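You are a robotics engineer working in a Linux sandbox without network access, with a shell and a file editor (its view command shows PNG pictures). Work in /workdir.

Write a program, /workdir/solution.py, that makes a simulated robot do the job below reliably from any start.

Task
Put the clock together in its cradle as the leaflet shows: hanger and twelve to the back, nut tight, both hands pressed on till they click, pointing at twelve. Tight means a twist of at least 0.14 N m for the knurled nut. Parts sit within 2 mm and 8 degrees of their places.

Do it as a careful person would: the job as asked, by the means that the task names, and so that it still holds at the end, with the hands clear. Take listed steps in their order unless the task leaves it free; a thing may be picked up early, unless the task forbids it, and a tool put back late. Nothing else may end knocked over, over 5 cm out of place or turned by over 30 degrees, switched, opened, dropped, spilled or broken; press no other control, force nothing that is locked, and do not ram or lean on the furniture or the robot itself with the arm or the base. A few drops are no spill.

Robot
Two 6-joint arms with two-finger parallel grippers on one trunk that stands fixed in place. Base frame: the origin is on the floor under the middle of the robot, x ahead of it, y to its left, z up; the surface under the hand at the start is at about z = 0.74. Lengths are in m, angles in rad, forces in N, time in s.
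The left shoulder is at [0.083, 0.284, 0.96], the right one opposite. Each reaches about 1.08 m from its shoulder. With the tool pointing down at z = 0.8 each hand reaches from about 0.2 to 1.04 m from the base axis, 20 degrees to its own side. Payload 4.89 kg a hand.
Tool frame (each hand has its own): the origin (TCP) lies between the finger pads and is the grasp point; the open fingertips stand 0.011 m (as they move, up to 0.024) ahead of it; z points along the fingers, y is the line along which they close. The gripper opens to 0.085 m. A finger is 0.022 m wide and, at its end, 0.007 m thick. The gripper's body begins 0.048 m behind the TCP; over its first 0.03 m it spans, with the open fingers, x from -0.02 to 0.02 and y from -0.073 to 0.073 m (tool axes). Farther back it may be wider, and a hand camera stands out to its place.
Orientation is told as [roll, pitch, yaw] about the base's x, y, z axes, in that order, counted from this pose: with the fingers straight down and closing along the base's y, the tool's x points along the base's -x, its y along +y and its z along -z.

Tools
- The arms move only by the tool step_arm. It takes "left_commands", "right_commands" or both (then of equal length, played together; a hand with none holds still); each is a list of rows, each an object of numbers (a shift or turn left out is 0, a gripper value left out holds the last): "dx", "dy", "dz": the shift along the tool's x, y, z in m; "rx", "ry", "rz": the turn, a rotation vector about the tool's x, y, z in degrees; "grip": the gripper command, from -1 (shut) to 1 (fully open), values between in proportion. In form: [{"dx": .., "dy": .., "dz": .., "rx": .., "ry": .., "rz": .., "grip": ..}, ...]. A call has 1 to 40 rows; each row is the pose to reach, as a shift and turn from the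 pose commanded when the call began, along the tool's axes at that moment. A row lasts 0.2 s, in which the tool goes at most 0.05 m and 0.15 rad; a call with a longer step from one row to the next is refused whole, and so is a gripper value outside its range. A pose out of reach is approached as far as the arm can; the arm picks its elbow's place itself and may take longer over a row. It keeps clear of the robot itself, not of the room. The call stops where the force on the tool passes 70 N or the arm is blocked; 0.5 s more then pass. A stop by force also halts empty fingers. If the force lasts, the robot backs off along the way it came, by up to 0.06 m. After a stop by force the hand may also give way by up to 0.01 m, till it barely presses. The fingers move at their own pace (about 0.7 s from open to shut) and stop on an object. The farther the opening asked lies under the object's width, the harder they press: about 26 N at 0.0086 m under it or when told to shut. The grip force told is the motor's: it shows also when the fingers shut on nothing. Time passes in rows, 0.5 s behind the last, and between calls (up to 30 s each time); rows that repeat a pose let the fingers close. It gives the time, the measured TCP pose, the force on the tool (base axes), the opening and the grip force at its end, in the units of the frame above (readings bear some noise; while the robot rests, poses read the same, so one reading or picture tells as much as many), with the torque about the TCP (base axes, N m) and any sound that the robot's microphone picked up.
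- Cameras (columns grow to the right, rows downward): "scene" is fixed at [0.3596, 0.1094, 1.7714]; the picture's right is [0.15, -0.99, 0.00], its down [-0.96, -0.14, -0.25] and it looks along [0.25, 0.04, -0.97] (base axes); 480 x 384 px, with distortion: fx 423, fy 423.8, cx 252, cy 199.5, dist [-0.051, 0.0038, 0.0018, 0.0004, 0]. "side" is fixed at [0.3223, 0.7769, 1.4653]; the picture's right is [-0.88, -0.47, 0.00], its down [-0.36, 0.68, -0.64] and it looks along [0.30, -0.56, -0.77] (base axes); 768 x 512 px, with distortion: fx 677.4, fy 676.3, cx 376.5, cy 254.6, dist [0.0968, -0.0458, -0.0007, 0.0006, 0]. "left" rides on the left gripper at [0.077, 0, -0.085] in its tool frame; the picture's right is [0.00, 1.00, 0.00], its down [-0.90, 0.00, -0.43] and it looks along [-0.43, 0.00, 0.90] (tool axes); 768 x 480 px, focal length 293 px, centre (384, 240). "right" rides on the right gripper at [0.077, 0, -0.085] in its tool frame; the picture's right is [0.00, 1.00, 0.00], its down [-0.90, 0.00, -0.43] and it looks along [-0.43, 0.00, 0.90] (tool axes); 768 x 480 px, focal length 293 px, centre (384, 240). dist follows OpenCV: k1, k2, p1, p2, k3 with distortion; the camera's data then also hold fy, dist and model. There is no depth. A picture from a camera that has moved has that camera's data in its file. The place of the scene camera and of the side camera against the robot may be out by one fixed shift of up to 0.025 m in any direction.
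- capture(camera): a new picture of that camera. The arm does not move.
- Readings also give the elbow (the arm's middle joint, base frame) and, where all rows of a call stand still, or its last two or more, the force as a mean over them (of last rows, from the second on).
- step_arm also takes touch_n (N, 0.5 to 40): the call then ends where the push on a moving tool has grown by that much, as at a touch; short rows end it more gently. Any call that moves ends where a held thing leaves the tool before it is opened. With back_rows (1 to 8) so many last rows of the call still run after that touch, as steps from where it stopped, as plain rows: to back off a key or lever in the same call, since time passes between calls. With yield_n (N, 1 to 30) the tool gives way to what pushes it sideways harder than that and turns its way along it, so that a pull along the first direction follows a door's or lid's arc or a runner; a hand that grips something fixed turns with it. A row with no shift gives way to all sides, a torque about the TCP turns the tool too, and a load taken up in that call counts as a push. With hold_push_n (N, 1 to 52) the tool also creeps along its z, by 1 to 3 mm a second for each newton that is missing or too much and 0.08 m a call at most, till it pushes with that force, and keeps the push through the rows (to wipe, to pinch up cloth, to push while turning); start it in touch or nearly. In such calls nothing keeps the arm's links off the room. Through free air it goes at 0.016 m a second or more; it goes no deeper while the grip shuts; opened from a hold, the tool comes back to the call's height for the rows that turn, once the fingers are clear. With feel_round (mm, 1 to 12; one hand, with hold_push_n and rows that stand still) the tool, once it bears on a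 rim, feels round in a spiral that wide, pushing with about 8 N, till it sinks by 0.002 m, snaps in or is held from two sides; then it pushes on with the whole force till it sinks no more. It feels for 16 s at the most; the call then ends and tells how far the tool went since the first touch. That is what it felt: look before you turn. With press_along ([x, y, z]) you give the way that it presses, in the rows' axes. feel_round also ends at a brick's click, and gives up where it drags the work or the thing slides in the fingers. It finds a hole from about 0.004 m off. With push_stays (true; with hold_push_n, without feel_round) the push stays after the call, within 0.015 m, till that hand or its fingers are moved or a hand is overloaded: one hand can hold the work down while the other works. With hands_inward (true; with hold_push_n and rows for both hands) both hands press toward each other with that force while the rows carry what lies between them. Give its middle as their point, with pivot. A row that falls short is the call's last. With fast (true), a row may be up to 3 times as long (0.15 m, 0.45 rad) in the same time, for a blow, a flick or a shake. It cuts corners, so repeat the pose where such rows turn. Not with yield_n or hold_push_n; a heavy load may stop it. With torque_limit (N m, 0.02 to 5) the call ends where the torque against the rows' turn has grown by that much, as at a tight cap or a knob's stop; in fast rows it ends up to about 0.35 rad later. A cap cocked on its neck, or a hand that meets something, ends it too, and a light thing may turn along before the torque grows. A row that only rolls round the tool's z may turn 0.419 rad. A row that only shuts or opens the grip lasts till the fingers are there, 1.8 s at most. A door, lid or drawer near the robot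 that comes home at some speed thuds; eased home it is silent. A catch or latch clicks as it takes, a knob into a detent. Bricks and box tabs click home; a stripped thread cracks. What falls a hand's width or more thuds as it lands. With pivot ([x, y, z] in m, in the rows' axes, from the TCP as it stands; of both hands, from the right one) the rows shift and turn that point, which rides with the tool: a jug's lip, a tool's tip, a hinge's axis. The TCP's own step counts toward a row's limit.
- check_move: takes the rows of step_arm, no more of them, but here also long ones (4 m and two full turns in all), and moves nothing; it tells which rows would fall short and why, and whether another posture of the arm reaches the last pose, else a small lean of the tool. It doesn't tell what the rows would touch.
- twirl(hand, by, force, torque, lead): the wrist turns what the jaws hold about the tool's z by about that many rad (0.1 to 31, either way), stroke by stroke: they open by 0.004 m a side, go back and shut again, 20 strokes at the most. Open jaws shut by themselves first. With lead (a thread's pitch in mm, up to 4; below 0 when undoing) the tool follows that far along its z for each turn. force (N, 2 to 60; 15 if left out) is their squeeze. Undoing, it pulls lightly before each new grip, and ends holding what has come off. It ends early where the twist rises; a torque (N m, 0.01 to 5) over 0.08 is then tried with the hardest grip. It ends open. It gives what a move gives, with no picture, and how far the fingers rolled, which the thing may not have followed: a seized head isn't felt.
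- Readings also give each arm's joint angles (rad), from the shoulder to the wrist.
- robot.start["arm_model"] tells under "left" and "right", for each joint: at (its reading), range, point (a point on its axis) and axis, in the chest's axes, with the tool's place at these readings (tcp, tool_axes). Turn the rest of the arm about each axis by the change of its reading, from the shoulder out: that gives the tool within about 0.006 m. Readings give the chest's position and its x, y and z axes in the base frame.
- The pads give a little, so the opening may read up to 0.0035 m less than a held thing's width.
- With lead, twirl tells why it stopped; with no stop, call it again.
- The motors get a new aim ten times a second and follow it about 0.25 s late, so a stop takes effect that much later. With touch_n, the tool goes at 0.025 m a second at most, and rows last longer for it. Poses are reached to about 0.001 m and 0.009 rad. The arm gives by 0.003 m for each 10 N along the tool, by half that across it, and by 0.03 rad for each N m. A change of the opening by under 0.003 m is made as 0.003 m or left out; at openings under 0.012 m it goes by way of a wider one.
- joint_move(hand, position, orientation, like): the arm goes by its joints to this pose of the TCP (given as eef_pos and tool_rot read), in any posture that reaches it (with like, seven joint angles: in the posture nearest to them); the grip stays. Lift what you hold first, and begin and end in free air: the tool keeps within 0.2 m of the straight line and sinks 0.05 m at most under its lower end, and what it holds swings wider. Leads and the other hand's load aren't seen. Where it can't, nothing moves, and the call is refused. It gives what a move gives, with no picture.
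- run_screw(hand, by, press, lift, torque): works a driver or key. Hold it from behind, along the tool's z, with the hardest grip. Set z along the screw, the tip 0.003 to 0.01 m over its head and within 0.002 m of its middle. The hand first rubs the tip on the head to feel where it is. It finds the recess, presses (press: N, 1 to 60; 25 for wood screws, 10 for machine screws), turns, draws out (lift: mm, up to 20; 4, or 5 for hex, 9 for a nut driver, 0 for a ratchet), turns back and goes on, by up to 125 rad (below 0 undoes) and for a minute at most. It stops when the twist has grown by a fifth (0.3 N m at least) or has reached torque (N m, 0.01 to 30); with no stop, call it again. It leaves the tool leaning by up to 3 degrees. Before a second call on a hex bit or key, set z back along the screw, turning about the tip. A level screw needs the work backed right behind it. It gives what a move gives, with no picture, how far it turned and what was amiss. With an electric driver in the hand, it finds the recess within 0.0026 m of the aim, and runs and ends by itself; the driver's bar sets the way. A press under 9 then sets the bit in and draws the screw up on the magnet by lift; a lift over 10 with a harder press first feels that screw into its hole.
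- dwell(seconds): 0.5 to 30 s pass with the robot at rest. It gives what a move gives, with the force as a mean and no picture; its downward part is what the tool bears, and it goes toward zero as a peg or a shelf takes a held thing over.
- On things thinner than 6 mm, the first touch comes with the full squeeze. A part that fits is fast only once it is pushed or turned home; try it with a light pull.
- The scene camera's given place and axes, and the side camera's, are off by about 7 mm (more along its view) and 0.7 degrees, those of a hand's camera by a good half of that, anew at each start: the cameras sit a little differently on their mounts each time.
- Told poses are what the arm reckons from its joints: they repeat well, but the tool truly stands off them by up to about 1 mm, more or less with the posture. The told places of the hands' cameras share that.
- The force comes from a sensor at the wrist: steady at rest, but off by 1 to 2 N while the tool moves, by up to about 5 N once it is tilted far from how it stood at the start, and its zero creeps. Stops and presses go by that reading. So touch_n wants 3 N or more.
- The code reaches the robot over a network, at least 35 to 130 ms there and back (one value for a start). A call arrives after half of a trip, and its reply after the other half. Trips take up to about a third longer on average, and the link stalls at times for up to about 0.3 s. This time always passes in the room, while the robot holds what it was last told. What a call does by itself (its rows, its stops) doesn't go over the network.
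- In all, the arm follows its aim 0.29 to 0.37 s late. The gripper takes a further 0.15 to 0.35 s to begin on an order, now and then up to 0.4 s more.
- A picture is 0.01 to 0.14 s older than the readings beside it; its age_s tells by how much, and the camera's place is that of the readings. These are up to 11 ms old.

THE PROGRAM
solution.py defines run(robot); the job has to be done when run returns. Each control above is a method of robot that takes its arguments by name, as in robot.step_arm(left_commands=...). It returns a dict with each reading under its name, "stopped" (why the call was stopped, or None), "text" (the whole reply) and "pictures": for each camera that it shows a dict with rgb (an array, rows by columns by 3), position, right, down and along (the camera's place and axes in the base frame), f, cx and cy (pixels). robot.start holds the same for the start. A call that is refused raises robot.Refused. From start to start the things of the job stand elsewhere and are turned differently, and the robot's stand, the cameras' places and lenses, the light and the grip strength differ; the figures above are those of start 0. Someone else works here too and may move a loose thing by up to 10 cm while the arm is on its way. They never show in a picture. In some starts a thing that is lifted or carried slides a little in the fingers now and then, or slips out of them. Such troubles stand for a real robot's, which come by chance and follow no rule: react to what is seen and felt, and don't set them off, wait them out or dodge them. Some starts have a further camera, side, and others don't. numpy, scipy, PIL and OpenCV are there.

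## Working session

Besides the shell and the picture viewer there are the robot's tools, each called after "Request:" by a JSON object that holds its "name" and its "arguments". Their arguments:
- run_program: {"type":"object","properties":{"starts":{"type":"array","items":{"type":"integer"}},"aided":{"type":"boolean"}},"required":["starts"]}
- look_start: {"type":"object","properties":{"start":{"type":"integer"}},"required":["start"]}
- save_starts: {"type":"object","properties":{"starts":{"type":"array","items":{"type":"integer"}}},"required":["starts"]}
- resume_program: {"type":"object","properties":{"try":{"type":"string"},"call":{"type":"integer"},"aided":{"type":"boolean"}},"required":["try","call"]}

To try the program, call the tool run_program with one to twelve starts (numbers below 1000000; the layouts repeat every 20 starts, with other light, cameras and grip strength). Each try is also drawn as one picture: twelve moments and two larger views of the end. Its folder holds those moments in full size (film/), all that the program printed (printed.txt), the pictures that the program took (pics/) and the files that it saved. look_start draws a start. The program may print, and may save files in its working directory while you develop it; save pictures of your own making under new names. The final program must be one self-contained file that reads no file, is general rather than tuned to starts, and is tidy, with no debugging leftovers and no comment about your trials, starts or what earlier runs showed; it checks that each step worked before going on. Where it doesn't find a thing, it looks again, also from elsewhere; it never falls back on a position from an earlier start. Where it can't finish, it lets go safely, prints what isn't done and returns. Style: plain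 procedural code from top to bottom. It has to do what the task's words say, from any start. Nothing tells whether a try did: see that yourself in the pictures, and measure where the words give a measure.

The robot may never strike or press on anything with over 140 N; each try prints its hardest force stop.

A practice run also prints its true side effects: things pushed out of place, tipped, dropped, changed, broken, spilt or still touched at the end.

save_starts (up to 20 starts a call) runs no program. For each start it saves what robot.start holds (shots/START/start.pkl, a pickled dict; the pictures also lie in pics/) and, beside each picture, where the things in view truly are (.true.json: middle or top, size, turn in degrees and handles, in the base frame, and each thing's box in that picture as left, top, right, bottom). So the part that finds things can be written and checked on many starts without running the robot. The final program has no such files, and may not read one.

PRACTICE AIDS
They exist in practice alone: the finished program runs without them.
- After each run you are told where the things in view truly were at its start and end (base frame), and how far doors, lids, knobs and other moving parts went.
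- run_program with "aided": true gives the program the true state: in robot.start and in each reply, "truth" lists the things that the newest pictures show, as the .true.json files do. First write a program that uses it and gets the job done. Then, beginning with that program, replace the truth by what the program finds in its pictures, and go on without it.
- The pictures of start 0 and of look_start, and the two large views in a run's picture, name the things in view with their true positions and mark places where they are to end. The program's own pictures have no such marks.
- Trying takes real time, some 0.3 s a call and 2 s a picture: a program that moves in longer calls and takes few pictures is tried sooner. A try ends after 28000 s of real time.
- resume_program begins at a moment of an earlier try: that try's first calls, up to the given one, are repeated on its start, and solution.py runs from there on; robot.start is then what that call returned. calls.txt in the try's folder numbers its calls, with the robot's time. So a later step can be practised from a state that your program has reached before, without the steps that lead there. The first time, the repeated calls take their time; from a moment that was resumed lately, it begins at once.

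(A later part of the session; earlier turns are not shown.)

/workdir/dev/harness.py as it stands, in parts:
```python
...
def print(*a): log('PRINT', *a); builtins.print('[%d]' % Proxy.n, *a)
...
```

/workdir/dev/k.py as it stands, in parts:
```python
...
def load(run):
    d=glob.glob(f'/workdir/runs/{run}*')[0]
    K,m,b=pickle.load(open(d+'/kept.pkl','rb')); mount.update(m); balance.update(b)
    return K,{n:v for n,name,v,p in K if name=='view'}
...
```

```bash
cd /workdir && cat src/80_steps.py
```

```text
TIGHT, FIRM = 0.17, 0.24        # N m: the twist that the nut has to resist, and that of a last stroke for good measure
PLAY = 0.025                    # tightening the nut turns the whole clock this far in its cradle


def clicked(kind):
    """Whether this hand, and any under it, have clicked on and not popped off again."""
    heard = ' '.join(sounds)
    return heard.count('snap') + heard.count('click') - heard.count('pop') > HANDS.index(kind)


def carry(robot, kind):
    """Take a part from wherever it lies to the cradle, and leave it there."""
    if kind == 'dial':
        return carry_dial(robot)
    try:
        hand = pick(robot, kind)
    except Trouble:
        if kind != 'movement' or kind in world:
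            raise
        hand = pick(robot, 'fallen movement')
    set_down(robot, hand, kind)
    world[kind] = seat_of(kind)
    release(robot, hand)


def over_nut(robot, rise):
    """Put the open fingers round the nut, with the tool straight."""
    pose = tool_pose(seat_of('nut')[:3, 3] + (TIP - 0.0052 + rise) * UP)
    if aim['right'][2] > pose[2] + 0.01:
        set_jaws(robot, 'right', 0.032)
        travel(robot, 'right', raised(pose, 0.03))
    go(robot, 'right', pose, step=0.01)


def twirl(robot, angle, torque):
    """Turn the nut, clockwise for an angle above zero. Gives whether it resisted this twist."""
    wrist = now['right_joint angles'][-1]
    note(robot.twirl(hand='right', by=angle, force=15, torque=torque, lead=float(np.sign(angle))))
    aim['right'][5] -= now['right_joint angles'][-1] - wrist
    log('twirl', angle, torque, np.degrees(aim['right'][5]), np.degrees(now['right_tool_rot'][2]), now['stopped'])
    aim['right'] = read_pose('right')
    return 'torque' in str(now['stopped'])


def leave_nut(robot):
    set_jaws(robot, 'right', 0.032)
    go(robot, 'right', raised(aim['right'], 0.04), step=0.015)


def tighten_nut(robot):
    """Run the nut down turn by turn till it resists."""
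    for turns in range(12):
        over_nut(robot, 0.0 if turns else 0.002)
        if twirl(robot, 2 * np.pi, TIGHT):
            over_nut(robot, 0.0)
            twirl(robot, 1.0, FIRM)
            return leave_nut(robot)
        if turns and now['stopped']:
            break
    leave_nut(robot)
    raise Trouble('the nut does not come tight')


def lift_off(robot):
    """Ease off and spread the fingertips before lifting them: under load they may have closed on the shaft."""
    move(robot, 'right', raised(read_pose('right'), 0.001))
    set_jaws(robot, 'right', 0.02)
    go(robot, 'right', raised(aim['right'], 0.04), step=0.015)


def tap_down(robot, kind):
    """Stroke down the bush with a fingertip on each side of it, so that no washer hangs there."""
    seat = seat_of(kind)
    for yaw in (0.8, -0.8):
        pose = tool_pose(seat[:3, 3] + (TIP + 0.001) * UP, yaw)
        set_jaws(robot, 'right', 0.012)
        travel(robot, 'right', raised(pose, 0.035))
        touched = approach(robot, 'right', pose, touch=8.0)
        log('tap', touched, (read_pose('right') - pose) * 1000)
        lift_off(robot)
        if not touched:
            return


def press_hand(robot, kind):
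    """Press on a hand's hub with the fingertips, one on each side of the pin, till it clicks."""
    seat = seat_of(kind)
    pose = tool_pose(seat[:3, 3] + TIP * UP, yaw_of(seat))
    set_jaws(robot, 'right', 0.008)
    travel(robot, 'right', raised(pose, 0.015))
    approach(robot, 'right', raised(pose, -0.002))
    for force in (18.0, 26.0, 34.0):
        if not clicked(kind):
            push(robot, 'right', force)
    lift_off(robot)
    if not clicked(kind):
        raise Trouble(f'the {kind} did not click')


def askew(kind):
    """The turn that would make a seated part point to the back."""
    return wrap(yaw_of(seat_of(kind)) - yaw_of(world[kind]))


def roll_tool(robot, angle, **options):
    goal = aim['right'] + [0, 0, 0, 0, 0, angle]
    play(robot, 'right', path(aim['right'], goal, 0.01) + [goal] * 2, **options)
    aim['right'] = read_pose('right')


def turn_hand(robot, kind):
    """Take a seated hand by its hub and turn it to twelve."""
    pose = tool_pose(world[kind][:3, 3] + (TIP - 0.005) * UP, wrap(2 * yaw_of(world[kind])) / 2 + HUB_FLATS)
    set_jaws(robot, 'right', 0.024)
    travel(robot, 'right', raised(pose, 0.02))
    if not approach(robot, 'right', pose) and shut_on(robot, 'right', kind):
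        roll_tool(robot, askew(kind), torque_limit=0.15)
    set_jaws(robot, 'right', 0.024)
    go(robot, 'right', raised(aim['right'], 0.04), step=0.015)


def turn_dial(robot):
    """Turn the loose dial's twelve to the back, with a fingertip on each side of the shaft."""
    angle = askew('dial') + DIAL_LEAD
    pose = tool_pose(world['dial'][:3, 3] + TIP * UP, -angle / 2)
    set_jaws(robot, 'right', 0.044)
    travel(robot, 'right', raised(pose, 0.035))
    if approach(robot, 'right', raised(pose, -0.005)):
        roll_tool(robot, angle, hold_push_n=8.0)
    go(robot, 'right', raised(aim['right'], 0.05), step=0.015)


def on_seat(robot, kind, rise=0.0):
    """Look whether a part sits on its seat, or this far above it. If so, note how it and the shaft now lie."""
    seat, shape = frame(rise * UP) @ seat_of(kind), SHAPES[kind]
    set_jaws(robot, 'right', 0.05)
    height = 0.11 if kind in ('movement', 'dial') else 0.07
    views = views_from_above(robot, 'right', seat[:3, 3], height, (1.0, 0.0, -1.0))
    if kind == 'rubber washer':
        return rubber_shows(views, seat)
    pose, support = refine(views, kind, orient(views, kind, seat))
    colour = agreement(views, shape['cues'][:1], pose[None, :3, 3], pose[None, :3, :3])[0]
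    off = pose[:3, 3] - seat[:3, 3]
    log('on seat', kind, pose, 'off', off * 1000, 'support', support, 'colour', colour)
    keep(kind, views[-1], pose)
    if min(support, colour) < 0.4 or np.linalg.norm(off[:2]) > 0.003 or abs(off[2]) > 0.0022 or tilt_of(pose) > 0.11:
        return False
    if kind == 'movement' and abs(wrap(yaw_of(pose) - yaw_of(seat))) > 0.1:
        return False
    world[kind] = pose
    if kind in ('brass washer', 'nut') and not rise:
        world['movement'][2, 3] += off[2]
    if kind in HANDS:
        world['movement'][:2, 3] = pose[:2, 3]
    else:
        posts = [(radius, max(low, SEATS.get(kind, 0.0) + rise + 0.001), high) for radius, low, high in SHAFT]
        world['movement'] = fit(views, [], posts, world['movement'], [0.001] * 2 + [1e-5] * 4)[0]
    if kind in ('nut', *HANDS):
        world['dial'] = refine(views, 'dial', orient(views, 'dial', world['dial']))[0]
        log('dial', world['dial'])
    log('shaft', world['movement'])
    return True


def arrived(robot, kind):
    """Whether a part has got to its place, fastened or not."""
    if kind in WASHERS:
        tap_down(robot, kind)
    elif kind in HANDS and clicked(kind):
        return True
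    return any(on_seat(robot, kind, rise) for rise in {0.0, STAND_OFF.get(kind, 0.0)})


def let_go(robot):
    """Put back whatever is held, and lift the empty fingers clear."""
    for hand in list(carried):
        kind = carried[hand][0]
        note(robot.dwell(seconds=1.0))
        if loaded(hand):
            put_down(robot, hand)
        else:
            world[kind] = frame(np.r_[read_pose(hand)[:2], LOW])
            del carried[hand]
    if abs(aim['right'][3]) > 1:
        set_jaws(robot, 'right', 0.024)
        approach(robot, 'right', backed(aim['right'], 0.04), touch=8.0)
        turn_tool_down(robot)
    for hand in aim:
        if aim[hand][2] < 0.88:
            move(robot, hand, raised(aim[hand], TRAVEL_HEIGHT - aim[hand][2]))


def set_straight(robot, kind, slack):
    """Turn what points amiss: a hand if its tip is off by more than slack. Gives whether all pointed right."""
    if kind in HANDS and abs(askew('dial')) > 0.14:
        raise Trouble('the clock has turned in its cradle')
    if kind in HANDS and abs(askew(kind)) * SHAPES[kind]['length'] > slack:
        turn_hand(robot, kind)
    elif kind == 'nut' and abs(askew('dial') - PLAY) > 0.085:
        over_nut(robot, 0.0)
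        twirl(robot, -2.0, 0.6)
        leave_nut(robot)
        if on_seat(robot, kind):
            turn_dial(robot)
    elif kind == 'dial' and abs(askew('dial') + DIAL_LEAD) > 0.05:
        turn_dial(robot)
    else:
        return True
    return False


def fit_part(robot, kind):
    """Bring a part, fasten it and check it. After a mishap, begin anew from what is seen."""
    if kind not in HANDS[1:]:
        sounds.clear()
    for attempt in range(8):
        try:
            let_go(robot)
            if not (attempt and arrived(robot, kind)):
                carry(robot, kind)
            if kind in WASHERS:
                tap_down(robot, kind)
            elif kind == 'nut':
                tighten_nut(robot)
            elif kind in HANDS and not clicked(kind):
                press_hand(robot, kind)
            if on_seat(robot, kind) and set_straight(robot, kind, 0.003 + 0.0002 * attempt):
                return
            print(f'The {kind} did not sit right.')
        except (Trouble, robot.Refused) as trouble:
            print(f'With the {kind}: {trouble}.')
    raise Trouble(f'the {kind} could not be fitted')


def run(robot):
    note(robot.start)
    for state in (aim, world, carried):
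        state.clear()
    for hand in BASES:
        aim[hand], mount[hand] = read_pose(hand), np.zeros(6)
        set_balance(hand, [look(robot, hand)])
    steps = list(STEPS)
    try:
        find_parts(robot)
        calibrate_camera(robot, 'right', 'rubber washer')
        calibrate_camera(robot, 'left', 'dial')
        while steps:
            checkpoint(steps[0])
            fit_part(robot, steps[0])
            steps.pop(0)
        print('The clock is put together.')
    except (Trouble, robot.Refused) as trouble:
        print(f'Not done: {", ".join(steps)} ({trouble}).')
    try:
        let_go(robot)
        for hand in BASES:
            park(robot, hand)
    except (Trouble, robot.Refused) as trouble:
        print(f'The arms could not be parked ({trouble}).')
```

```bash
cd /workdir && cat src/60_handle.py
```

```text
BUSH_TOP, PIN_TOP = 0.017, 0.030                # above the movement's top face, like the seats
SEATS = {'rubber washer': 0.002, 'dial': 0.008, 'brass washer': 0.0096, 'nut': 0.0166,
         'hour hand': 0.0237, 'minute hand': 0.0305}
STAND_OFF = {'nut': 0.0055, 'hour hand': 0.0013, 'minute hand': 0.0013}     # above the seat, till fastened
GRIPS = {'movement': (0.008, -0.003), 'rubber washer': (0.026, 0.007), 'brass washer': (0.021, 0.0065),
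         'nut': (0.021, 0.006), 'hour hand': (0.0144, 0.006), 'minute hand': (0.0144, 0.0056),
         'dial': (0.006, 0.0), 'fallen movement': (0.056, 0.004)}   # width, and fingertips' depth under the top
HUB_FLATS = 0.25                # the hands' hubs have facets: square to the blade, the fingers would meet two corners
LEAN = 1.05                     # of the tool over a washer that lies flat: only the fingers' corners hold it
CORNER = np.array([-0.0115, 0.0, TIP - 0.0009])
TALL = {'cradle': 0.05, 'rest': 0.05, 'dial': 0.09}     # radii; a brush against the dial's rim tips the clock
GRIPPER = np.array([(x, y * np.interp(z, [-0.06, -0.03, -0.005, 0.02], [0.075, 0.068, 0.055, 0.03]), z)
                    for z in np.linspace(-0.06, 0.02, 9) for x in (-0.02, 0.02) for y in np.linspace(-1, 1, 7)]
                   + [(x, y, -0.065) for x in (0.06, 0.1) for y in (-0.025, 0.025)]
                   + [0.045 * heading(a * np.pi / 4) - back * UP for a in range(8) for back in (0.1, 0.15, 0.2, 0.25)])


def seat_of(kind):
    if kind == 'movement':
        return world['cradle'] @ frame(0.0145 * UP)
    yaw = yaw_of(world['movement'])
    if kind in HANDS:
        yaw += 0.7 * wrap(yaw_of(world['dial']) - yaw)
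    return frame(world['movement'][:3, 3] + SEATS[kind] * UP, turn([0, 0, yaw]))


def tool_frame(hand):
    return frame(np.array(now[hand + '_eef_pos']), tool_axes(read_pose(hand)))


def pose_of(tool, near_yaw):
    roll, pitch, yaw = Rotation.from_matrix(tool[:3, :3] @ TOOL_DOWN).as_euler('xyz')
    return tool_pose(tool[:3, 3], near_yaw + wrap(yaw - near_yaw), pitch, roll)


def lean_of(axis):
    """The shortest turn that takes the upright to this axis."""
    return Rotation.align_vectors([axis], [UP])[0].as_matrix()


def loaded(hand):
    """Whether the fingers press on something."""
    return now[hand + '_width'] > 0.0008 and now[hand + '_grip_force'] > 0.5


def holding(hand, kind):
    width = GRIPS[kind][0]
    return loaded(hand) and 0.7 * width < now[hand + '_width'] < width + 0.0025


def leaning(hand):
    return aim[hand][4] > 0.8


def shut_on(robot, hand, kind):
    """Grip a part. A hard squeeze would shoot rubber, or what the fingers' corners hold, out of them."""
    width = GRIPS[kind][0]
    if kind != 'rubber washer' and not leaning(hand):
        set_jaws(robot, hand, 0.0)
        return holding(hand, kind)
    for squeeze in np.arange(0.0017 if kind == 'rubber washer' else 0.0009, 0.0035, 0.0004):
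        set_jaws(robot, hand, width + 0.003)
        set_jaws(robot, hand, width - squeeze)
        log('squeeze', squeeze * 1000, now[hand + '_width'] * 1000, now[hand + '_grip_force'])
        if now[hand + '_grip_force'] > 1.2:
            return holding(hand, kind) and now[hand + '_grip_force'] < 12
    return False


def grip_pose(kind, yaw, lean, gap):
    """The tool's pose with the fingers' lowest point this far above the part's top face, or its handle."""
    top = placed(world[kind], SHAPES[kind].get('handle', np.zeros(3)))
    axis = UP if lean or tilt_of(world[kind]) > 1 else world[kind][:3, 2]
    axes = lean_of(axis) @ turn([0, lean, yaw]) @ TOOL_DOWN
    return pose_of(frame(top + gap * axis - axes @ (CORNER if lean else TIP * UP), axes), yaw)


def clearance(hand, pose, sideways=False):
    """The least gap between the gripper and the tall things on the table. Come in sideways, it fits under the dial."""
    points = pose[:3] + GRIPPER @ tool_axes(pose).T
    gaps = []
    for name in TALL.keys() & world.keys():
        out = points - world[name][:3, 3]
        radius = np.where(sideways & (out[:, 2] < -0.012), TALL['rest'], TALL[name])
        gaps.append((np.linalg.norm(out[:, :2], axis=1) - radius)[out[:, 2] < 0.015])
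    if abs(pose[4]) > 0.5:
        behind, aside, above = (points - world['cradle'][:3, 3]).T
        gaps.append(np.maximum(0.16 + 0.7 * above - behind, np.abs(aside) - 0.3))       # the leaflet
        gaps.append([0.87 - bearing(hand, backed(pose, WRIST))[1]])
    return np.concatenate(gaps).min(initial=0.02)


def grip_choices(hand, kind):
    """The tool's yaws for taking a part, its lean, and how deep the fingers go under the top face."""
    part, height = world[kind], SHAPES[kind]['height']
    depth = min(GRIPS[kind][1], height - 0.002) if part[2, 3] > 0.79 else GRIPS[kind][1]
    if kind in HANDS:
        return yaw_of(part) + np.array([0, 0, np.pi, np.pi]) + HUB_FLATS * np.array([1, -1, 1, -1]), 0.0, depth
    if tilt_of(part) > 0.15:
        return np.arctan2(part[1, 2], part[0, 2]) + np.array([0, np.pi]), 0.0, depth
    if kind in WASHERS and abs(part[2, 3] - ON_POSTS) > 0.004:
        return bearing(hand, part[:3, 3])[0] + np.linspace(-2.2, -0.4, 10), LEAN, height + 0.0015
    return np.radians(np.arange(0, 360, 5)), 0.0, depth


def plan_grip(hand, kind, tried):
    """The grip with the most room and the least strain on the wrist, or None if the gripper does not fit in."""
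    part = world[kind]
    yaws, lean, depth = grip_choices(hand, kind)
    ahead, onward = (bearing(hand, pose[:3, 3])[0] for pose in (part, world['cradle']))
    spin = 0.0 if SHAPES[kind].get('round') or tilt_of(part) > 1 else yaw_of(world['cradle']) - yaw_of(part)
    others = [pose[:2, 3] for name, pose in world.items() if name not in (kind, 'board', *TALL)]
    plans = []
    for yaw in ahead + wrap(yaws - ahead):
        gap = clearance(hand, grip_pose(kind, yaw, lean, -depth)) if part[2, 3] < 0.79 else 0.02
        spots = [part[:3, 3] + side * 0.022 * heading(yaw + np.pi / 2) for side in (-1, 1)]
        spots += [part[:3, 3] + back * heading(yaw) for back in (0.04, 0.07) if lean]
        room = min([np.linalg.norm(spot[:2] - other) - 0.025 for spot in spots for other in others] + [0.01])
        strain = abs(yaw - ahead + 1.75) if lean else max(abs(yaw - ahead), abs(wrap(yaw + spin - onward)))
        stale = sum(np.cos(yaw - bad) ** 4 for bad in tried)
        if gap > 0.003 and strain < 2.9:
            plans.append((gap + room - 0.002 * strain - 0.05 * max(0.0, strain - 2.1) - 0.03 * stale, yaw))
    return (max(plans)[1], lean, depth) if plans else None


def room_at(hand, kind, place):
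    """How far a place on the table is from all that could be in the gripper's way, and from the arm's limits."""
    berths = {'board': 0.15, **{name: radius + 0.08 for name, radius in TALL.items()}}
    gaps = [np.linalg.norm(place[:2] - pose[:2, 3]) - berths.get(name, 0.05)
            for name, pose in world.items() if name != kind]
    leaflet = np.linalg.norm(place[:2] - world['cradle'][:2, 3] - [0.24, 0.0]) - 0.25
    return min(*gaps, leaflet, place[0] - 0.36, place[1] + 0.56, 0.86 - bearing(hand, place)[1])


def free_spot(hand, kind):
    """A place on open table, and the heading across the arm's way there."""
    spots = [np.array([x, y, 0.74]) for x in np.arange(0.42, 0.75, 0.03) for y in np.arange(-0.5, 0.5, 0.03)]
    spot = max(spots, key=lambda place: room_at(hand, kind, place))
    return spot, bearing(hand, spot)[0] - np.pi / 2


def drag_clear(robot, hand, kind):
    """Draw a part toward open table with the fingertips, reaching in at a slant that keeps the forearm high."""
    place = world[kind][:3, 3]
    way = max(map(heading, np.arange(16) * np.pi / 8), key=lambda out: room_at(hand, kind, place + 0.04 * out))
    stroke = np.r_[0.05 * way, 0.0, 0.0, 0.0]
    above = 0.025 if kind == 'fallen movement' else 0.01
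    plans = []
    for lean, swings in ((LEAN, np.arange(-2.2, 1.7, 0.2)), (0.7, np.arange(-2.6, 2.7, 0.2))):
        for swing in swings:
            over = grip_pose(kind, bearing(hand, place)[0] + swing, lean, above)
            back = np.r_[0.06 * heading(over[5]), 0.0, 0.0, 0.0]
            gap = min(min(clearance(hand, pose, True), clearance(hand, pose + back)) for pose in (over, over + stroke))
            plans.append((gap - 0.003 * abs(swing + 1.75), gap, over, back))
    _, gap, over, back = max(plans, key=lambda plan: plan[0])
    log('drag', way, np.degrees(over[3:]), gap)
    if place[2] > 0.79 or gap < -0.03:
        raise Trouble(f'the {kind} lies where the fingers cannot get at it')
    set_jaws(robot, hand, 0.011 if kind == 'movement' else 0.0)
    travel(robot, hand, over + back)
    go(robot, hand, over, step=0.01)
    approach(robot, hand, raised(over, -0.014))
    pressed = raised(aim[hand], -0.003)
    play(robot, hand, [pressed] + path(pressed, pressed + stroke, 0.005))
    move(robot, hand, raised(aim[hand], 0.015), raised(aim[hand], 0.015) + back)
    world[kind] = frame(place + 0.04 * way)


def support_of(view, kind, pose):
    """The share of a part's edges that a view shows at this pose."""
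    shape = SHAPES[kind]
    return fit([view], shape['edges'], shape.get('posts', []), pose, [0.0005] * 3 + [0.005] * 3, reaches=(2, 1.5))[1]


def take(robot, hand, kind, views, plan, margin=0.013):
    """Bring the open fingers down round a part that these views show, and lift it. Gives whether that worked."""
    yaw, lean, depth = plan
    set_jaws(robot, hand, GRIPS[kind][0] + margin)
    travel(robot, hand, grip_pose(kind, yaw, lean, 0.11))
    if approach(robot, hand, grip_pose(kind, yaw, lean, 0.04 if kind.endswith('movement') else 0.015), step=0.01):
        return False
    views.append(look(robot, hand))
    pose = refine(views, kind, world[kind])[0]
    log('low look', pose, support_of(views[-1], kind, pose), 'yaw', np.degrees(yaw), 'lean', lean)
    keep(kind, views[-1], pose)
    if support_of(views[-1], kind, pose) < 0.35:
        return False
    world[kind] = pose
    goal = grip_pose(kind, yaw, lean, -depth)
    approach(robot, hand, goal)
    view = look(robot, hand)
    log('at depth', (read_pose(hand) - goal) * 1000, support_of(view, kind, pose))
    keep(kind, view, pose)
    short = read_pose(hand)[2] - goal[2]
    if short > max(0.0025, depth - SHAPES[kind]['height'] + 0.001) or support_of(view, kind, pose) < 0.25:
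        return False
    if not shut_on(robot, hand, kind):
        set_jaws(robot, hand, GRIPS[kind][0] + margin)
        return False
    carried[hand] = kind, np.linalg.inv(tool_frame(hand)) @ pose
    go(robot, hand, raised(aim[hand], 0.025), step=0.01)
    return True


def release(robot, hand):
    kind, _ = carried.pop(hand)
    set_jaws(robot, hand, GRIPS[kind][0] + 0.013)
    move(robot, hand, backed(aim[hand], 0.045), step=0.015)


def put_down(robot, hand):
    """Lay the held part at the pose that is noted for it."""
    kind, held = carried[hand]
    near_yaw = aim[hand][5] if kind == 'dial' else bearing(hand, world[kind][:3, 3])[0]
    goal = pose_of(world[kind] @ np.linalg.inv(held), near_yaw)
    travel(robot, hand, raised(goal, 0.045), 0.88)
    approach(robot, hand, raised(goal, -0.002))
    release(robot, hand)


def turn_over(robot, hand, kind):
    """Lay a clock hand on open table, stand it on its tip to just past the upright, and let it lie down."""
    spot, yaw = free_spot(hand, kind)
    world[kind] = frame(spot + 0.006 * UP, turn([0, 0, yaw + np.pi]))
    put_down(robot, hand)
    views = locate(robot, kind)
    yaw += wrap(yaw_of(world[kind]) + np.pi - yaw)
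    if take(robot, hand, kind, views, (yaw, LEAN, 0.006)):
        swing = [(LEAN, 0.1), (-0.8, 0.1), (-0.8, SHAPES[kind]['length'] - 0.003)]
        go(robot, hand, *(grip_pose(kind, yaw, lean, gap) for lean, gap in swing), step=0.02)
        release(robot, hand)
        world[kind] = frame(spot + 0.006 * UP - 0.07 * heading(yaw))


def tip_over(robot, hand, kind):
    """Leave the held part on open table, tipped from its face onto its side, or so that it falls onto its back."""
    part = world[kind]
    spot, yaw = free_spot(hand, kind)
    tilt = 0.8 if tilt_of(part) < 1.9 else np.pi / 2
    axes = turn([0, tilt - tilt_of(part), yaw]) @ turn([0, 0, -np.arctan2(part[1, 2], part[0, 2])]) @ part[:3, :3]
    world[kind] = frame(spot + (GRIPS[kind][0] / 2 + 0.001) * UP, axes)
    put_down(robot, hand)


def pick(robot, kind):
    """Take a part from above, if need be after dragging it clear or turning it over. Gives the hand that holds it."""
    tried = []
    for _ in range(9):
        views = locate(robot, kind)
        hand = views[0]['hand']
        if kind == 'movement' and world[kind][2, 3] < 0.79:
            locate(robot, 'cradle', hand)
        plan = plan_grip(hand, kind, tried)
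        if plan is None or len(tried) == 2:
            drag_clear(robot, hand, kind)
            tried.clear()
        elif not take(robot, hand, kind, views, plan, 0.006 if tried else 0.013):
            tried.append(plan[0])
            move(robot, hand, backed(aim[hand], 0.06))
        elif upside_down(views, kind, world[kind]):
            turn_over(robot, hand, kind)
        elif tilt_of(world[kind]) > 1:
            tip_over(robot, hand, kind)
            if kind == 'fallen movement' and tilt_of(world[kind]) < 1:
                kind, world['movement'] = 'movement', world.pop(kind)
        else:
            return hand
    raise Trouble(f'the {kind} could not be gripped')


def seen_in_hand(view, kind, start, across, along):
    """Fit a held part to the view, searching so far across the fingers and along them."""
    shape = SHAPES[kind]
    edges, posts = shape['edges'] + shape.get('hanger', []), shape.get('posts', [])
    tilts = [0.05, 0.05, 1e-5] if kind in WASHERS else [0.01, 0.03, 1e-5 if kind == 'nut' else 0.1]
    pose = snap([view], edges, posts, start, across, along, across / 8)
    return fit([view], edges, posts, pose, [0.002, 0.001, 0.004 if along else 0.0003] + tilts, view['axes'])


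def check_grip(robot, hand):
    """Look how the held part sits in the fingers. One that has slid has to be put down and taken anew."""
    kind, held = carried[hand]
    if not holding(hand, kind):
        raise Trouble(f'the {kind} has slipped out')
    view = look(robot, hand)
    tool = frame(view['place'], view['axes'])
    expected = tool @ held
    starts = [expected @ frame(np.zeros(3), spin) for spin in leanings(range(-30, 31, 5) if kind in HANDS else [0])]
    near = max((seen_in_hand(view, kind, start, 0.003, 0.0) for start in starts),
               key=lambda found: found[1] * len(drawn_edges(view, SHAPES[kind]['edges'], [], found[0])[0]))
    far = seen_in_hand(view, kind, near[0], 0.008, 0.01)
    pose, support = max(near, far, key=lambda found: found[1])
    slide = np.linalg.norm(np.cross(pose[:3, 3] - expected[:3, 3], unit(expected[:3, 3] - camera(view)[0])))
    log('in hand', kind, (np.linalg.inv(tool) @ near[0])[:3, 3] * 1000, 'was', held[:3, 3] * 1000, near[0], 'support', near[1], far[1], 'slide', slide * 1000)
    keep(kind + ' in hand', view, near[0])
    if support < 0.4:
        raise Trouble(f'the {kind} is not seen in the fingers')
    carried[hand] = kind, np.linalg.inv(tool) @ (pose if slide > 0.0018 else near[0])
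    if slide > 0.0018:
        raise Trouble(f'the {kind} has slid in the fingers')


def pose_to_seat(hand):
    """The tool's pose that puts the held part on its seat. A slight tilt in the fingers is taken for none."""
    kind, held = carried[hand]
    seat = seat_of(kind) @ frame(np.zeros(3), turn([0, 0, -1.9 if leaning(hand) else 0.0]))
    axes = TOOL_DOWN @ held[:3, :3]
    lean = lean_of(axes[:, 2])
    spin = np.eye(3) if SHAPES[kind].get('round') else lean.T @ axes
    axes = TOOL_DOWN @ (lean if axes[2, 2] < np.cos(0.07) else np.eye(3)) @ spin
    return pose_of(seat @ np.linalg.inv(frame(held[:3, 3], axes)), bearing(hand, seat[:3, 3])[0])


def bring_near(robot, hand, kind):
    """Carry a part from the right toward the cradle low over the table, keeping in front of the leaflet."""
    x, y = world['cradle'][:2, 3] - [0.02, 0.19]
    if aim[hand][1] < y:
        height = max(aim[hand][2], 0.83 if kind == 'movement' else 0.8)
        travel(robot, hand, np.r_[min(x, aim[hand][0]), y, height, aim[hand][3:]], height)
        check_grip(robot, hand)


def set_down(robot, hand, kind):
    """Lower the held part into the cradle or down the shaft: a washer to the bush, others till they need fastening."""
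    height = SHAPES[kind]['height']
    hover = 0.04 if kind == 'movement' else PIN_TOP - SEATS[kind] + height + 0.012
    stop = BUSH_TOP - SEATS[kind] + height + 0.001 if kind in WASHERS else STAND_OFF.get(kind, 0.0)
    slack = 0.0026 if SHAPES[kind].get('round') else 0.0015
    for _ in range(3):
        check_grip(robot, hand)
        bring_near(robot, hand, kind)
        over = raised(pose_to_seat(hand), hover)
        travel(robot, hand, over, over[2])
        check_grip(robot, hand)
        seated = pose_to_seat(hand)
        go(robot, hand, raised(seated, hover - 0.007), step=0.01)
        approach(robot, hand, raised(seated, stop - (0.0 if kind in WASHERS else 0.002)))
        log('lowered', (read_pose(hand) - raised(seated, stop)) * 1000)
        for aid in ({'yield_n': 1.0}, {'feel_round': 2.5}):
            if kind not in WASHERS and holding(hand, kind) and read_pose(hand)[2] > seated[2] + stop + slack:
                push(robot, hand, 7.0, **aid)
                log('pushed', aid, (read_pose(hand) - raised(seated, stop)) * 1000)
        if holding(hand, kind) and read_pose(hand)[2] < seated[2] + stop + slack:
            return
        go(robot, hand, raised(aim[hand], seated[2] + hover - aim[hand][2]), step=0.01)
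    raise Trouble(f'the {kind} does not go down to its seat')
```

```bash
cd /workdir && cat src/70_dial.py src/50_find.py
```

```text
PINCH_RADIUS = 0.08             # of the TCP from the dial's middle
DIAL_LEAD = 0.068               # tightening the nut turns the dial back by about this much
LEVEL_POSTURE = [0.5, 0.2, 0.0, 1.9, 0.53, -1.57]       # tool level, wrist above it
DOWN_POSTURE = [0.13, 0.09, 0.0, 1.71, 1.8, 1.57, 0.13]
SWAP_PLACE = [0.58, -0.1, 1.16]                         # free air in which the wrist can turn over


def level_pose(dial, way, skew, side):
    """The level tool heading this way, with the dial's rim between its fingers."""
    place = dial[:3, 3] - 0.0027 * UP - PINCH_RADIUS * heading(way - skew)
    return tool_pose(place, way - side * np.pi / 2, 0.0, side * np.pi / 2)


def swap_pose(side):
    return tool_pose(SWAP_PLACE, 0.6 - side * np.pi / 2, 0.0, side * np.pi / 2)


def room_round(pose, obstacles):
    """The least gap between the level tool and these upright posts, each given as place and radius."""
    body = [((0, 0, -back), 0.045 if back < 0.16 else 0.06) for back in np.arange(0.06, 0.27, 0.02)]
    body.append((CAMERA_PLACE, 0.04))
    places = pose[:3] + np.array([point for point, _ in body]) @ tool_axes(pose).T
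    radii = np.array([radius for _, radius in body])
    return min(np.min(np.linalg.norm(places[:, :2] - place[:2], axis=1) - radii) - radius
               for place, radius in obstacles)


def ease_of(pose):
    """How far the level tool is from where the right arm cramps or comes near the trunk."""
    way = tool_axes(pose)[:, 2]
    wrist = pose[:3] - WRIST * way
    ahead, distance = bearing('right', wrist)
    bend = wrap(np.arctan2(way[1], way[0]) - ahead)
    return min(wrist[0] - 0.25, 0.86 - distance, 0.15 * (1.25 - abs(bend - 0.13)))


def plan_pinch(start, end):
    """The roomiest way to pinch the dial's rim so that it can be taken from start to end."""
    spin = wrap(yaw_of(end) - yaw_of(start))
    cradle, rest = (end[:3, 3], 0.05), (world['rest'][:3, 3], 0.05)
    loose = [(world[kind][:3, 3], 0.0) for kind in ('brass washer', 'nut', *HANDS) if kind in world]
    plans = []
    for side in (1, -1):
        for way in np.radians(np.arange(-30, 91, 5)):
            for skew in np.radians(np.arange(-40, 41, 10)):
                take, leave = level_pose(start, way, skew, side), level_pose(end, way + spin, skew, side)
                poses = [backed(take, 0.045), *np.linspace(take, leave, 5), backed(leave, 0.045)]
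                room = min(min(room_round(pose, [cradle]) for pose in poses), min(ease_of(pose) for pose in poses),
                           min(room_round(pose, [rest] + loose) for pose in poses[-2:]))
                plans.append((min(room, 0.04) + 0.1 * room - 0.015 * abs(skew) + 0.002 * side, room, take))
    _, room, take = max(plans, key=lambda plan: plan[0])
    log('plan', take[:3] * 1000, np.degrees(take[3:]), room)
    if room < -0.01 or start[2, 3] < 0.8:
        raise Trouble('there is no room to pinch the dial')
    return take


def turn_wrist(robot, goal, posture):
    """Bring the right arm into another posture. If no way is found to the goal, try one near it."""
    for rise in (0.0, 0.03, -0.03, 0.06, -0.06):
        pose = raised(goal, rise)
        try:
            note(robot.joint_move(hand='right', position=pose[:3].tolist(), orientation=pose[3:].tolist(),
                                  like=posture))
        except robot.Refused:
            continue
        aim['right'] = pose
        aim['right'] = read_pose('right')
        return
    raise Trouble('the wrist cannot be turned over')


def watch_from(robot, place):
    """Put the left camera straight above a place, with its gripper out of the right one's way."""
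    pose = tool_pose(place + 0.2 * UP, bearing('left', place)[0] + 1.5, 0.4445)
    pose[:3] -= tool_axes(pose) @ (CAMERA_PLACE + mount['left'][:3])
    travel(robot, 'left', pose)


def watch_dial(robot, expected):
    """The dial's pose as the left camera sees it."""
    view, edges = look(robot, 'left'), SHAPES['dial']['edges']
    pose, support = fit([view], edges, [], snap([view], edges, [], expected, 0.006, 0.002), [0.003] * 3 + [0.05] * 3)
    log('dial seen', pose, 'expected', expected, support)
    keep('dial', view, pose)
    if support < 0.55:
        pose = measure([view], 'dial', expected[:3, 3], 0.1)
    if pose is None:
        raise Trouble('the dial is out of sight')
    return pose


def check_pinch(robot):
    """Note how the dial sits in the right hand. Gives its pose."""
    if not holding('right', 'dial'):
        raise Trouble('the dial has slipped out')
    dial = watch_dial(robot, tool_frame('right') @ carried['right'][1])
    carried['right'] = 'dial', np.linalg.inv(tool_frame('right')) @ dial
    return dial


def pinch_dial(robot, end):
    """Take the dial by its rim with the right tool level."""
    locate(robot, 'dial')
    dial = world['dial']
    world.setdefault('rest', dial)
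    take = plan_pinch(dial, end)
    side = np.sign(take[3])
    watch_from(robot, dial[:3, 3])
    go(robot, 'right', tool_pose(SWAP_PLACE))
    turn_wrist(robot, swap_pose(side), LEVEL_POSTURE + [-side * 1.57])
    set_jaws(robot, 'right', 0.024)
    go(robot, 'right', raised(backed(take, 0.045), 0.17), raised(backed(take, 0.045), 0.06))
    for goal in (backed(take, 0.045), take):
        if np.linalg.norm(watch_dial(robot, dial)[:2, 3] - dial[:2, 3]) > 0.004:
            raise Trouble('the dial has been moved')
        if approach(robot, 'right', goal, touch=5.0, step=0.005):
            raise Trouble('something is in the way of the dial\'s rim')
    if not shut_on(robot, 'right', 'dial'):
        raise Trouble('the dial could not be gripped')
    carried['right'] = 'dial', np.linalg.inv(tool_frame('right')) @ dial
    world['dial'] = check_pinch(robot)


def carry_dial(robot):
    """The right hand takes the dial to the shaft, guided by the left camera."""
    place = world['movement'][:3, 3]
    views = views_from_above(robot, 'left', place)
    watch_from(robot, seat_of('dial')[:3, 3])
    shaft, support = refine(views + [look(robot, 'left')], 'movement', world['movement'])
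    log('left movement', shaft, support)
    if support < 0.35:
        raise Trouble('the left camera does not find the shaft')
    end = frame(shaft[:3, 3] + SEATS['dial'] * UP, turn([0, 0, yaw_of(shaft) + DIAL_LEAD]))
    pinch_dial(robot, end)
    watch_from(robot, end[:3, 3])
    go(robot, 'right', raised(aim['right'], 0.045), step=0.01)
    for _ in range(3):
        for gap in (0.042, 0.034, 0.034, 0.018, 0.018, -0.002):
            goal = raised(pose_of(end @ np.linalg.inv(carried['right'][1]), aim['right'][5]), gap)
            if gap > PIN_TOP:
                touched = not move(robot, 'right', goal, step=0.02)
            else:
                touched = approach(robot, 'right', goal, touch=3.5)
            dial = check_pinch(robot)
            if touched:
                break
        if dial[2, 3] < end[2, 3] + 0.003:
            world['dial'] = seat_of('dial')
            release(robot, 'right')
            return turn_tool_down(robot)
        go(robot, 'right', raised(aim['right'], end[2, 3] + 0.042 - dial[2, 3]), step=0.01)
    raise Trouble('the dial does not go down to its seat')


def turn_tool_down(robot):
    park(robot, 'left')
    move(robot, 'right', raised(aim['right'], 0.99 - aim['right'][2]), swap_pose(np.sign(aim['right'][3])))
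    turn_wrist(robot, tool_pose(SWAP_PLACE), DOWN_POSTURE)


SURVEY_SPOTS = ((0.46, -0.2), (0.46, -0.45), (0.62, -0.45), (0.62, -0.2), (0.62, 0.05), (0.56, 0.27), (0.42, 0.3),
                (0.46, 0.05))
SURVEY_HEIGHT = 1.05
LOW, HIGH = 0.752, 0.824        # levels of things on the table or board, and on the cradle or dial
ON_POSTS = 0.757                # where top faces lie at first, except for these:
LEVELS = {'cradle': 0.804, 'dial': 0.821, 'nut': 0.751, 'fallen movement': 0.766}
CALIBRATION_VIEWS = [((0, 0, 0.12), 0, 0), ((0.03, 0.06, 0.13), 60, 0), ((0, 0, 0.045), 120, 0),
                     ((0, 0, 0.075), 80, 28), ((0, 0, 0.075), 80, -28), ((0, 0, 0.075), 0, -28),
                     ((0, 0, 0.075), 0, 28), ((0, 0, 0.045), 0, 0), ((0.03, -0.06, 0.13), -60, 0),
                     ((0, 0, 0.045), -110, 0)]      # the target in the tool's axes, yaw, pitch


def survey(robot, offset=0.0):
    """Views of the whole table from high up."""
    park(robot, 'left')
    views = []
    for x, y in SURVEY_SPOTS:
        pose = tool_pose([x + offset, y - offset, SURVEY_HEIGHT], 8 * offset)
        travel(robot, 'right', within_reach('right', pose), SURVEY_HEIGHT)
        views.append(look(robot, 'right'))
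    return views


def possible(kind, pose):
    """Whether a part can lie at this pose: not in another's place, in the air, or on the leaflet behind the cradle."""
    apart = {name: np.linalg.norm(pose[:2, 3] - other[:2, 3])
             for name, other in world.items() if not name.endswith((kind, 'board'))}
    if 'cradle' in apart:
        behind, aside = pose[:2, 3] - world['cradle'][:2, 3]
        if behind > 0.13 and abs(aside) < 0.28:
            return False
    if pose[2, 3] > 0.79:
        return kind in ('cradle', 'dial') or any(apart.get(name, 1.0) < 0.095 for name in ('cradle', 'dial', 'rest'))
    return all(distance > (0.052 if name == 'movement' else 0.014) or world[name][2, 3] > 0.79
               for name, distance in apart.items())


def find_parts(robot):
    """Note roughly where the parts lie."""
    views = survey(robot)
    set_balance('right', views)
    for kind in ('cradle', *STEPS):
        poses = [pose for pose in sightings(views, kind, [LEVELS.get(kind, ON_POSTS)]) if possible(kind, pose)]
        if poses:
            world[kind] = poses[0]
        log(kind, world.get(kind))
    on_board = [world[kind][:3, 3] for kind in (*WASHERS, *HANDS) if kind in world]
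    if on_board:
        world['board'] = frame(np.mean(on_board, 0))


def places_to_look(robot, kind):
    """Where a part may be: where it was last seen, wherever new surveys show its like, or on the clock."""
    if kind in world:
        yield world[kind][:3, 3]
    for offset in (0.05, -0.05):
        poses = sightings(survey(robot, offset), kind, {LEVELS.get(kind, ON_POSTS), 0.745, HIGH})
        places = []
        for pose in poses:
            if possible(kind, pose) and all(np.linalg.norm(pose[:2, 3] - place[:2]) > 0.05 for place in places):
                places.append(pose[:3, 3])
        yield from places[:3]
        if offset > 0 and 'cradle' in world:
            yield np.r_[world['cradle'][:2, 3], HIGH]


def nearer_hand(kind, place):
    """The right arm does the work, except on the dial's rest and where only the left one gets."""
    far = bearing('right', place)[1] > max(0.86, bearing('left', place)[1])
    return 'left' if kind == 'dial' or (kind.endswith('movement') and far) else 'right'


def views_from_above(robot, hand, place, height=0.11, swings=(1.0, -1.0)):
    """Views of a place from several sides, with the fingertips higher than anything they could meet."""
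    park(robot, 'left' if hand == 'right' else 'right')
    spot = np.r_[place[:2], max(place[2] + height, 0.885)]
    views = []
    for yaw in sorted(swings, reverse=bool(aim[hand][5] > 0)):
        travel(robot, hand, within_reach(hand, tool_pose(spot, yaw)))
        views.append(look(robot, hand))
    return views


def locate(robot, kind, hand=None, swings=(1.0, -1.0)):
    """Find a part and measure its pose from close by. Gives the views that show it."""
    for place in places_to_look(robot, kind):
        for _ in range(3):
            views = views_from_above(robot, hand or nearer_hand(kind, place), place, swings=swings)
            poses = (measure(views, kind, np.r_[place[:2], level], 0.125) for level in (place[2], LOW, HIGH))
            pose = next((pose for pose in poses if pose is not None and possible(kind, pose)), None)
            log('locate', kind, pose)
            if pose is None:
                break
            if np.linalg.norm(pose[:2, 3] - place[:2]) < 0.025:
                world[kind] = pose
                return views
            place = pose[:3, 3]
    world.pop(kind, None)
    raise Trouble(f'the {kind} was not found')


def calibrate_camera(robot, hand, kind):
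    """Measure the mount of a hand's camera on the rubber washer or on the dial's dots."""
    for _ in range(3):
        mount[hand] = np.zeros(6)
        locate(robot, kind, hand, swings=(0.0,))
        views = []
        for target, yaw, pitch in CALIBRATION_VIEWS:
            pose = tool_pose(world[kind][:3, 3], np.radians(yaw), np.radians(pitch))
            pose[:3] -= tool_axes(pose) @ target
            move(robot, hand, pose)
            views.append(look(robot, hand))
        if kind == 'dial':
            edges = wall(circle(2.7), 0, None, 0.5, True)
            middles = [0.08 * heading(np.pi / 6 * hour) for hour in range(1, 12, 2)]
        else:
            edges, middles = SHAPES[kind]['edges'], [np.zeros(3)]
        if calibrate(hand, views, edges, placed(world[kind], np.array(middles))):
            return
    raise Trouble(f'the {hand} camera could not be calibrated')
```

```bash
cd /workdir; ls shots | tr '\n' ' '; ls shots/0 shots/0/pics; cat dev/mc.py
```

```text
0 1 10 11 12 13 14 15 16 17 18 19 2 3 4 5 6 7 8 9 shots/0:
pics
start.pkl

shots/0/pics:
000_left.json
000_left.png
000_left.true.json
000_right.json
000_right.png
000_right.true.json
000_scene.json
000_scene.png
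000_scene.true.json
000_side.json
000_side.png
000_side.true.json
import glob, numpy as np
src=''.join(open(f).read() for f in sorted(glob.glob('/workdir/src/[1-8]*.py')))
src=src.replace("    _, room, take = max(plans, key=lambda plan: plan[0])\n","    _, room, take = max(plans, key=lambda plan: plan[0])\n    ROOM.append(room)\n")
ROOM=[]; log=keep=lambda *a:None
exec(src)
rng=np.random.default_rng(0); bad=[]; rooms=[]; nog=0; N=250
for i in range(N):
    c=np.array([rng.choice([.585,.635,.685,.735,.785],p=[.1,.22,.36,.22,.1]), rng.choice([-.03,.02,.07,.12,.17]), .804])
    world.clear(); world['cradle']=frame(c)
    d=c+[rng.uniform(-.125,.035), rng.uniform(.17,.32), .017]; yaw=np.radians(rng.uniform(-12,66))
    world['dial']=world['rest']=frame(d, turn([0,0,yaw]))
    b=c+[rng.uniform(-.13,.15), rng.uniform(-.385,-.195), -.047]; R=turn([0,0,np.radians(rng.uniform(-32,26))])
    for k,o in (('brass washer',(-.068,0,0)),('hour hand',(.022,.03,0)),('minute hand',(.022,-.03,0))): world[k]=frame(b+R@o)
    end=frame(c+[0,0,.022], turn([0,0,DIAL_LEAD]))
    try: plan_pinch(world['dial'], end)
    except Trouble: bad.append((c[:2].round(3), (d-c)[:2].round(3), round(np.degrees(yaw)), (b-c)[:2].round(3), round(ROOM[-1],3)))
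    far=max(bearing('right',world[k][:3,3])[1] for k in HANDS); nog+=far>0.9
print('pinch room pct', np.percentile(ROOM,[0,1,5,10,25,50]).round(3), 'fail', len(bad), 'hands beyond .9:', nog, 'of', N)
for x in bad[:12]: print(x)
```

```bash
cd /workdir && cat dev/cradles.json | head -c 1500; echo; python3 - <<'E'
import json,glob,pickle
for s in range(20):
    T={}
    for f in glob.glob(f'shots/{s}/pics/*.true.json'):
        d=json.load(open(f))
        L=d if isinstance(d,list) else d.get('things',d)
        for t in L:
            T[t['name']]=t
    if s==0: print(list(T)); print(T[list(T)[0]])
    st=pickle.load(open(f'shots/{s}/start.pkl','rb'))
    def p(n):
        for k,t in T.items():
            if n in k:
                v=t.get('middle') or t.get('top'); return '%.3f,%.3f'%(v[0],v[1])
        return '-'
    print(s, 'cradle',p('cradle'),'mov',p('movement'),'dial',p('dial'),'nut',p('nut'),'rub',p('rubber'),'min',p('minute'), 'chest',[round(x,3) for x in st['chest position']] if 'chest position' in st else '')
E
```

```text
{"0": [0.684, 0.175], "1": [0.633, 0.119], "2": [0.636, 0.173], "3": [0.736, 0.066], "4": [0.683, -0.031], "5": [0.735, 0.02], "6": [0.583, 0.017], "7": [0.685, 0.015], "8": [0.679, 0.167], "9": [0.641, -0.032], "10": [0.687, -0.03], "11": [0.741, 0.171], "12": [0.687, 0.119], "13": [0.735, -0.03], "14": [0.783, 0.073], "15": [0.687, 0.114], "16": [0.688, 0.07], "17": [0.736, 0.067], "18": [0.635, 0.168], "19": [0.685, 0.167]}
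['clock movement', 'rubber washer', 'poured clock face', 'brass washer', 'knurled nut', 'hour hand', 'minute hand', 'dial rest', 'clock parts board', 'leaflet']
{'name': 'clock movement', 'centre': [0.551, 0.167, 0.763], 'size': [0.056, 0.078, 0.046], 'yaw': -178.0, 'tilt': 0, 'foot_top_z': [0.74, 0.786], 'box': [185, 82, 256, 132]}Traceback (most recent call last):
  File "<stdin>", line 16, in <module>
  File "<stdin>", line 14, in p
TypeError: 'NoneType' object is not subscriptable
```

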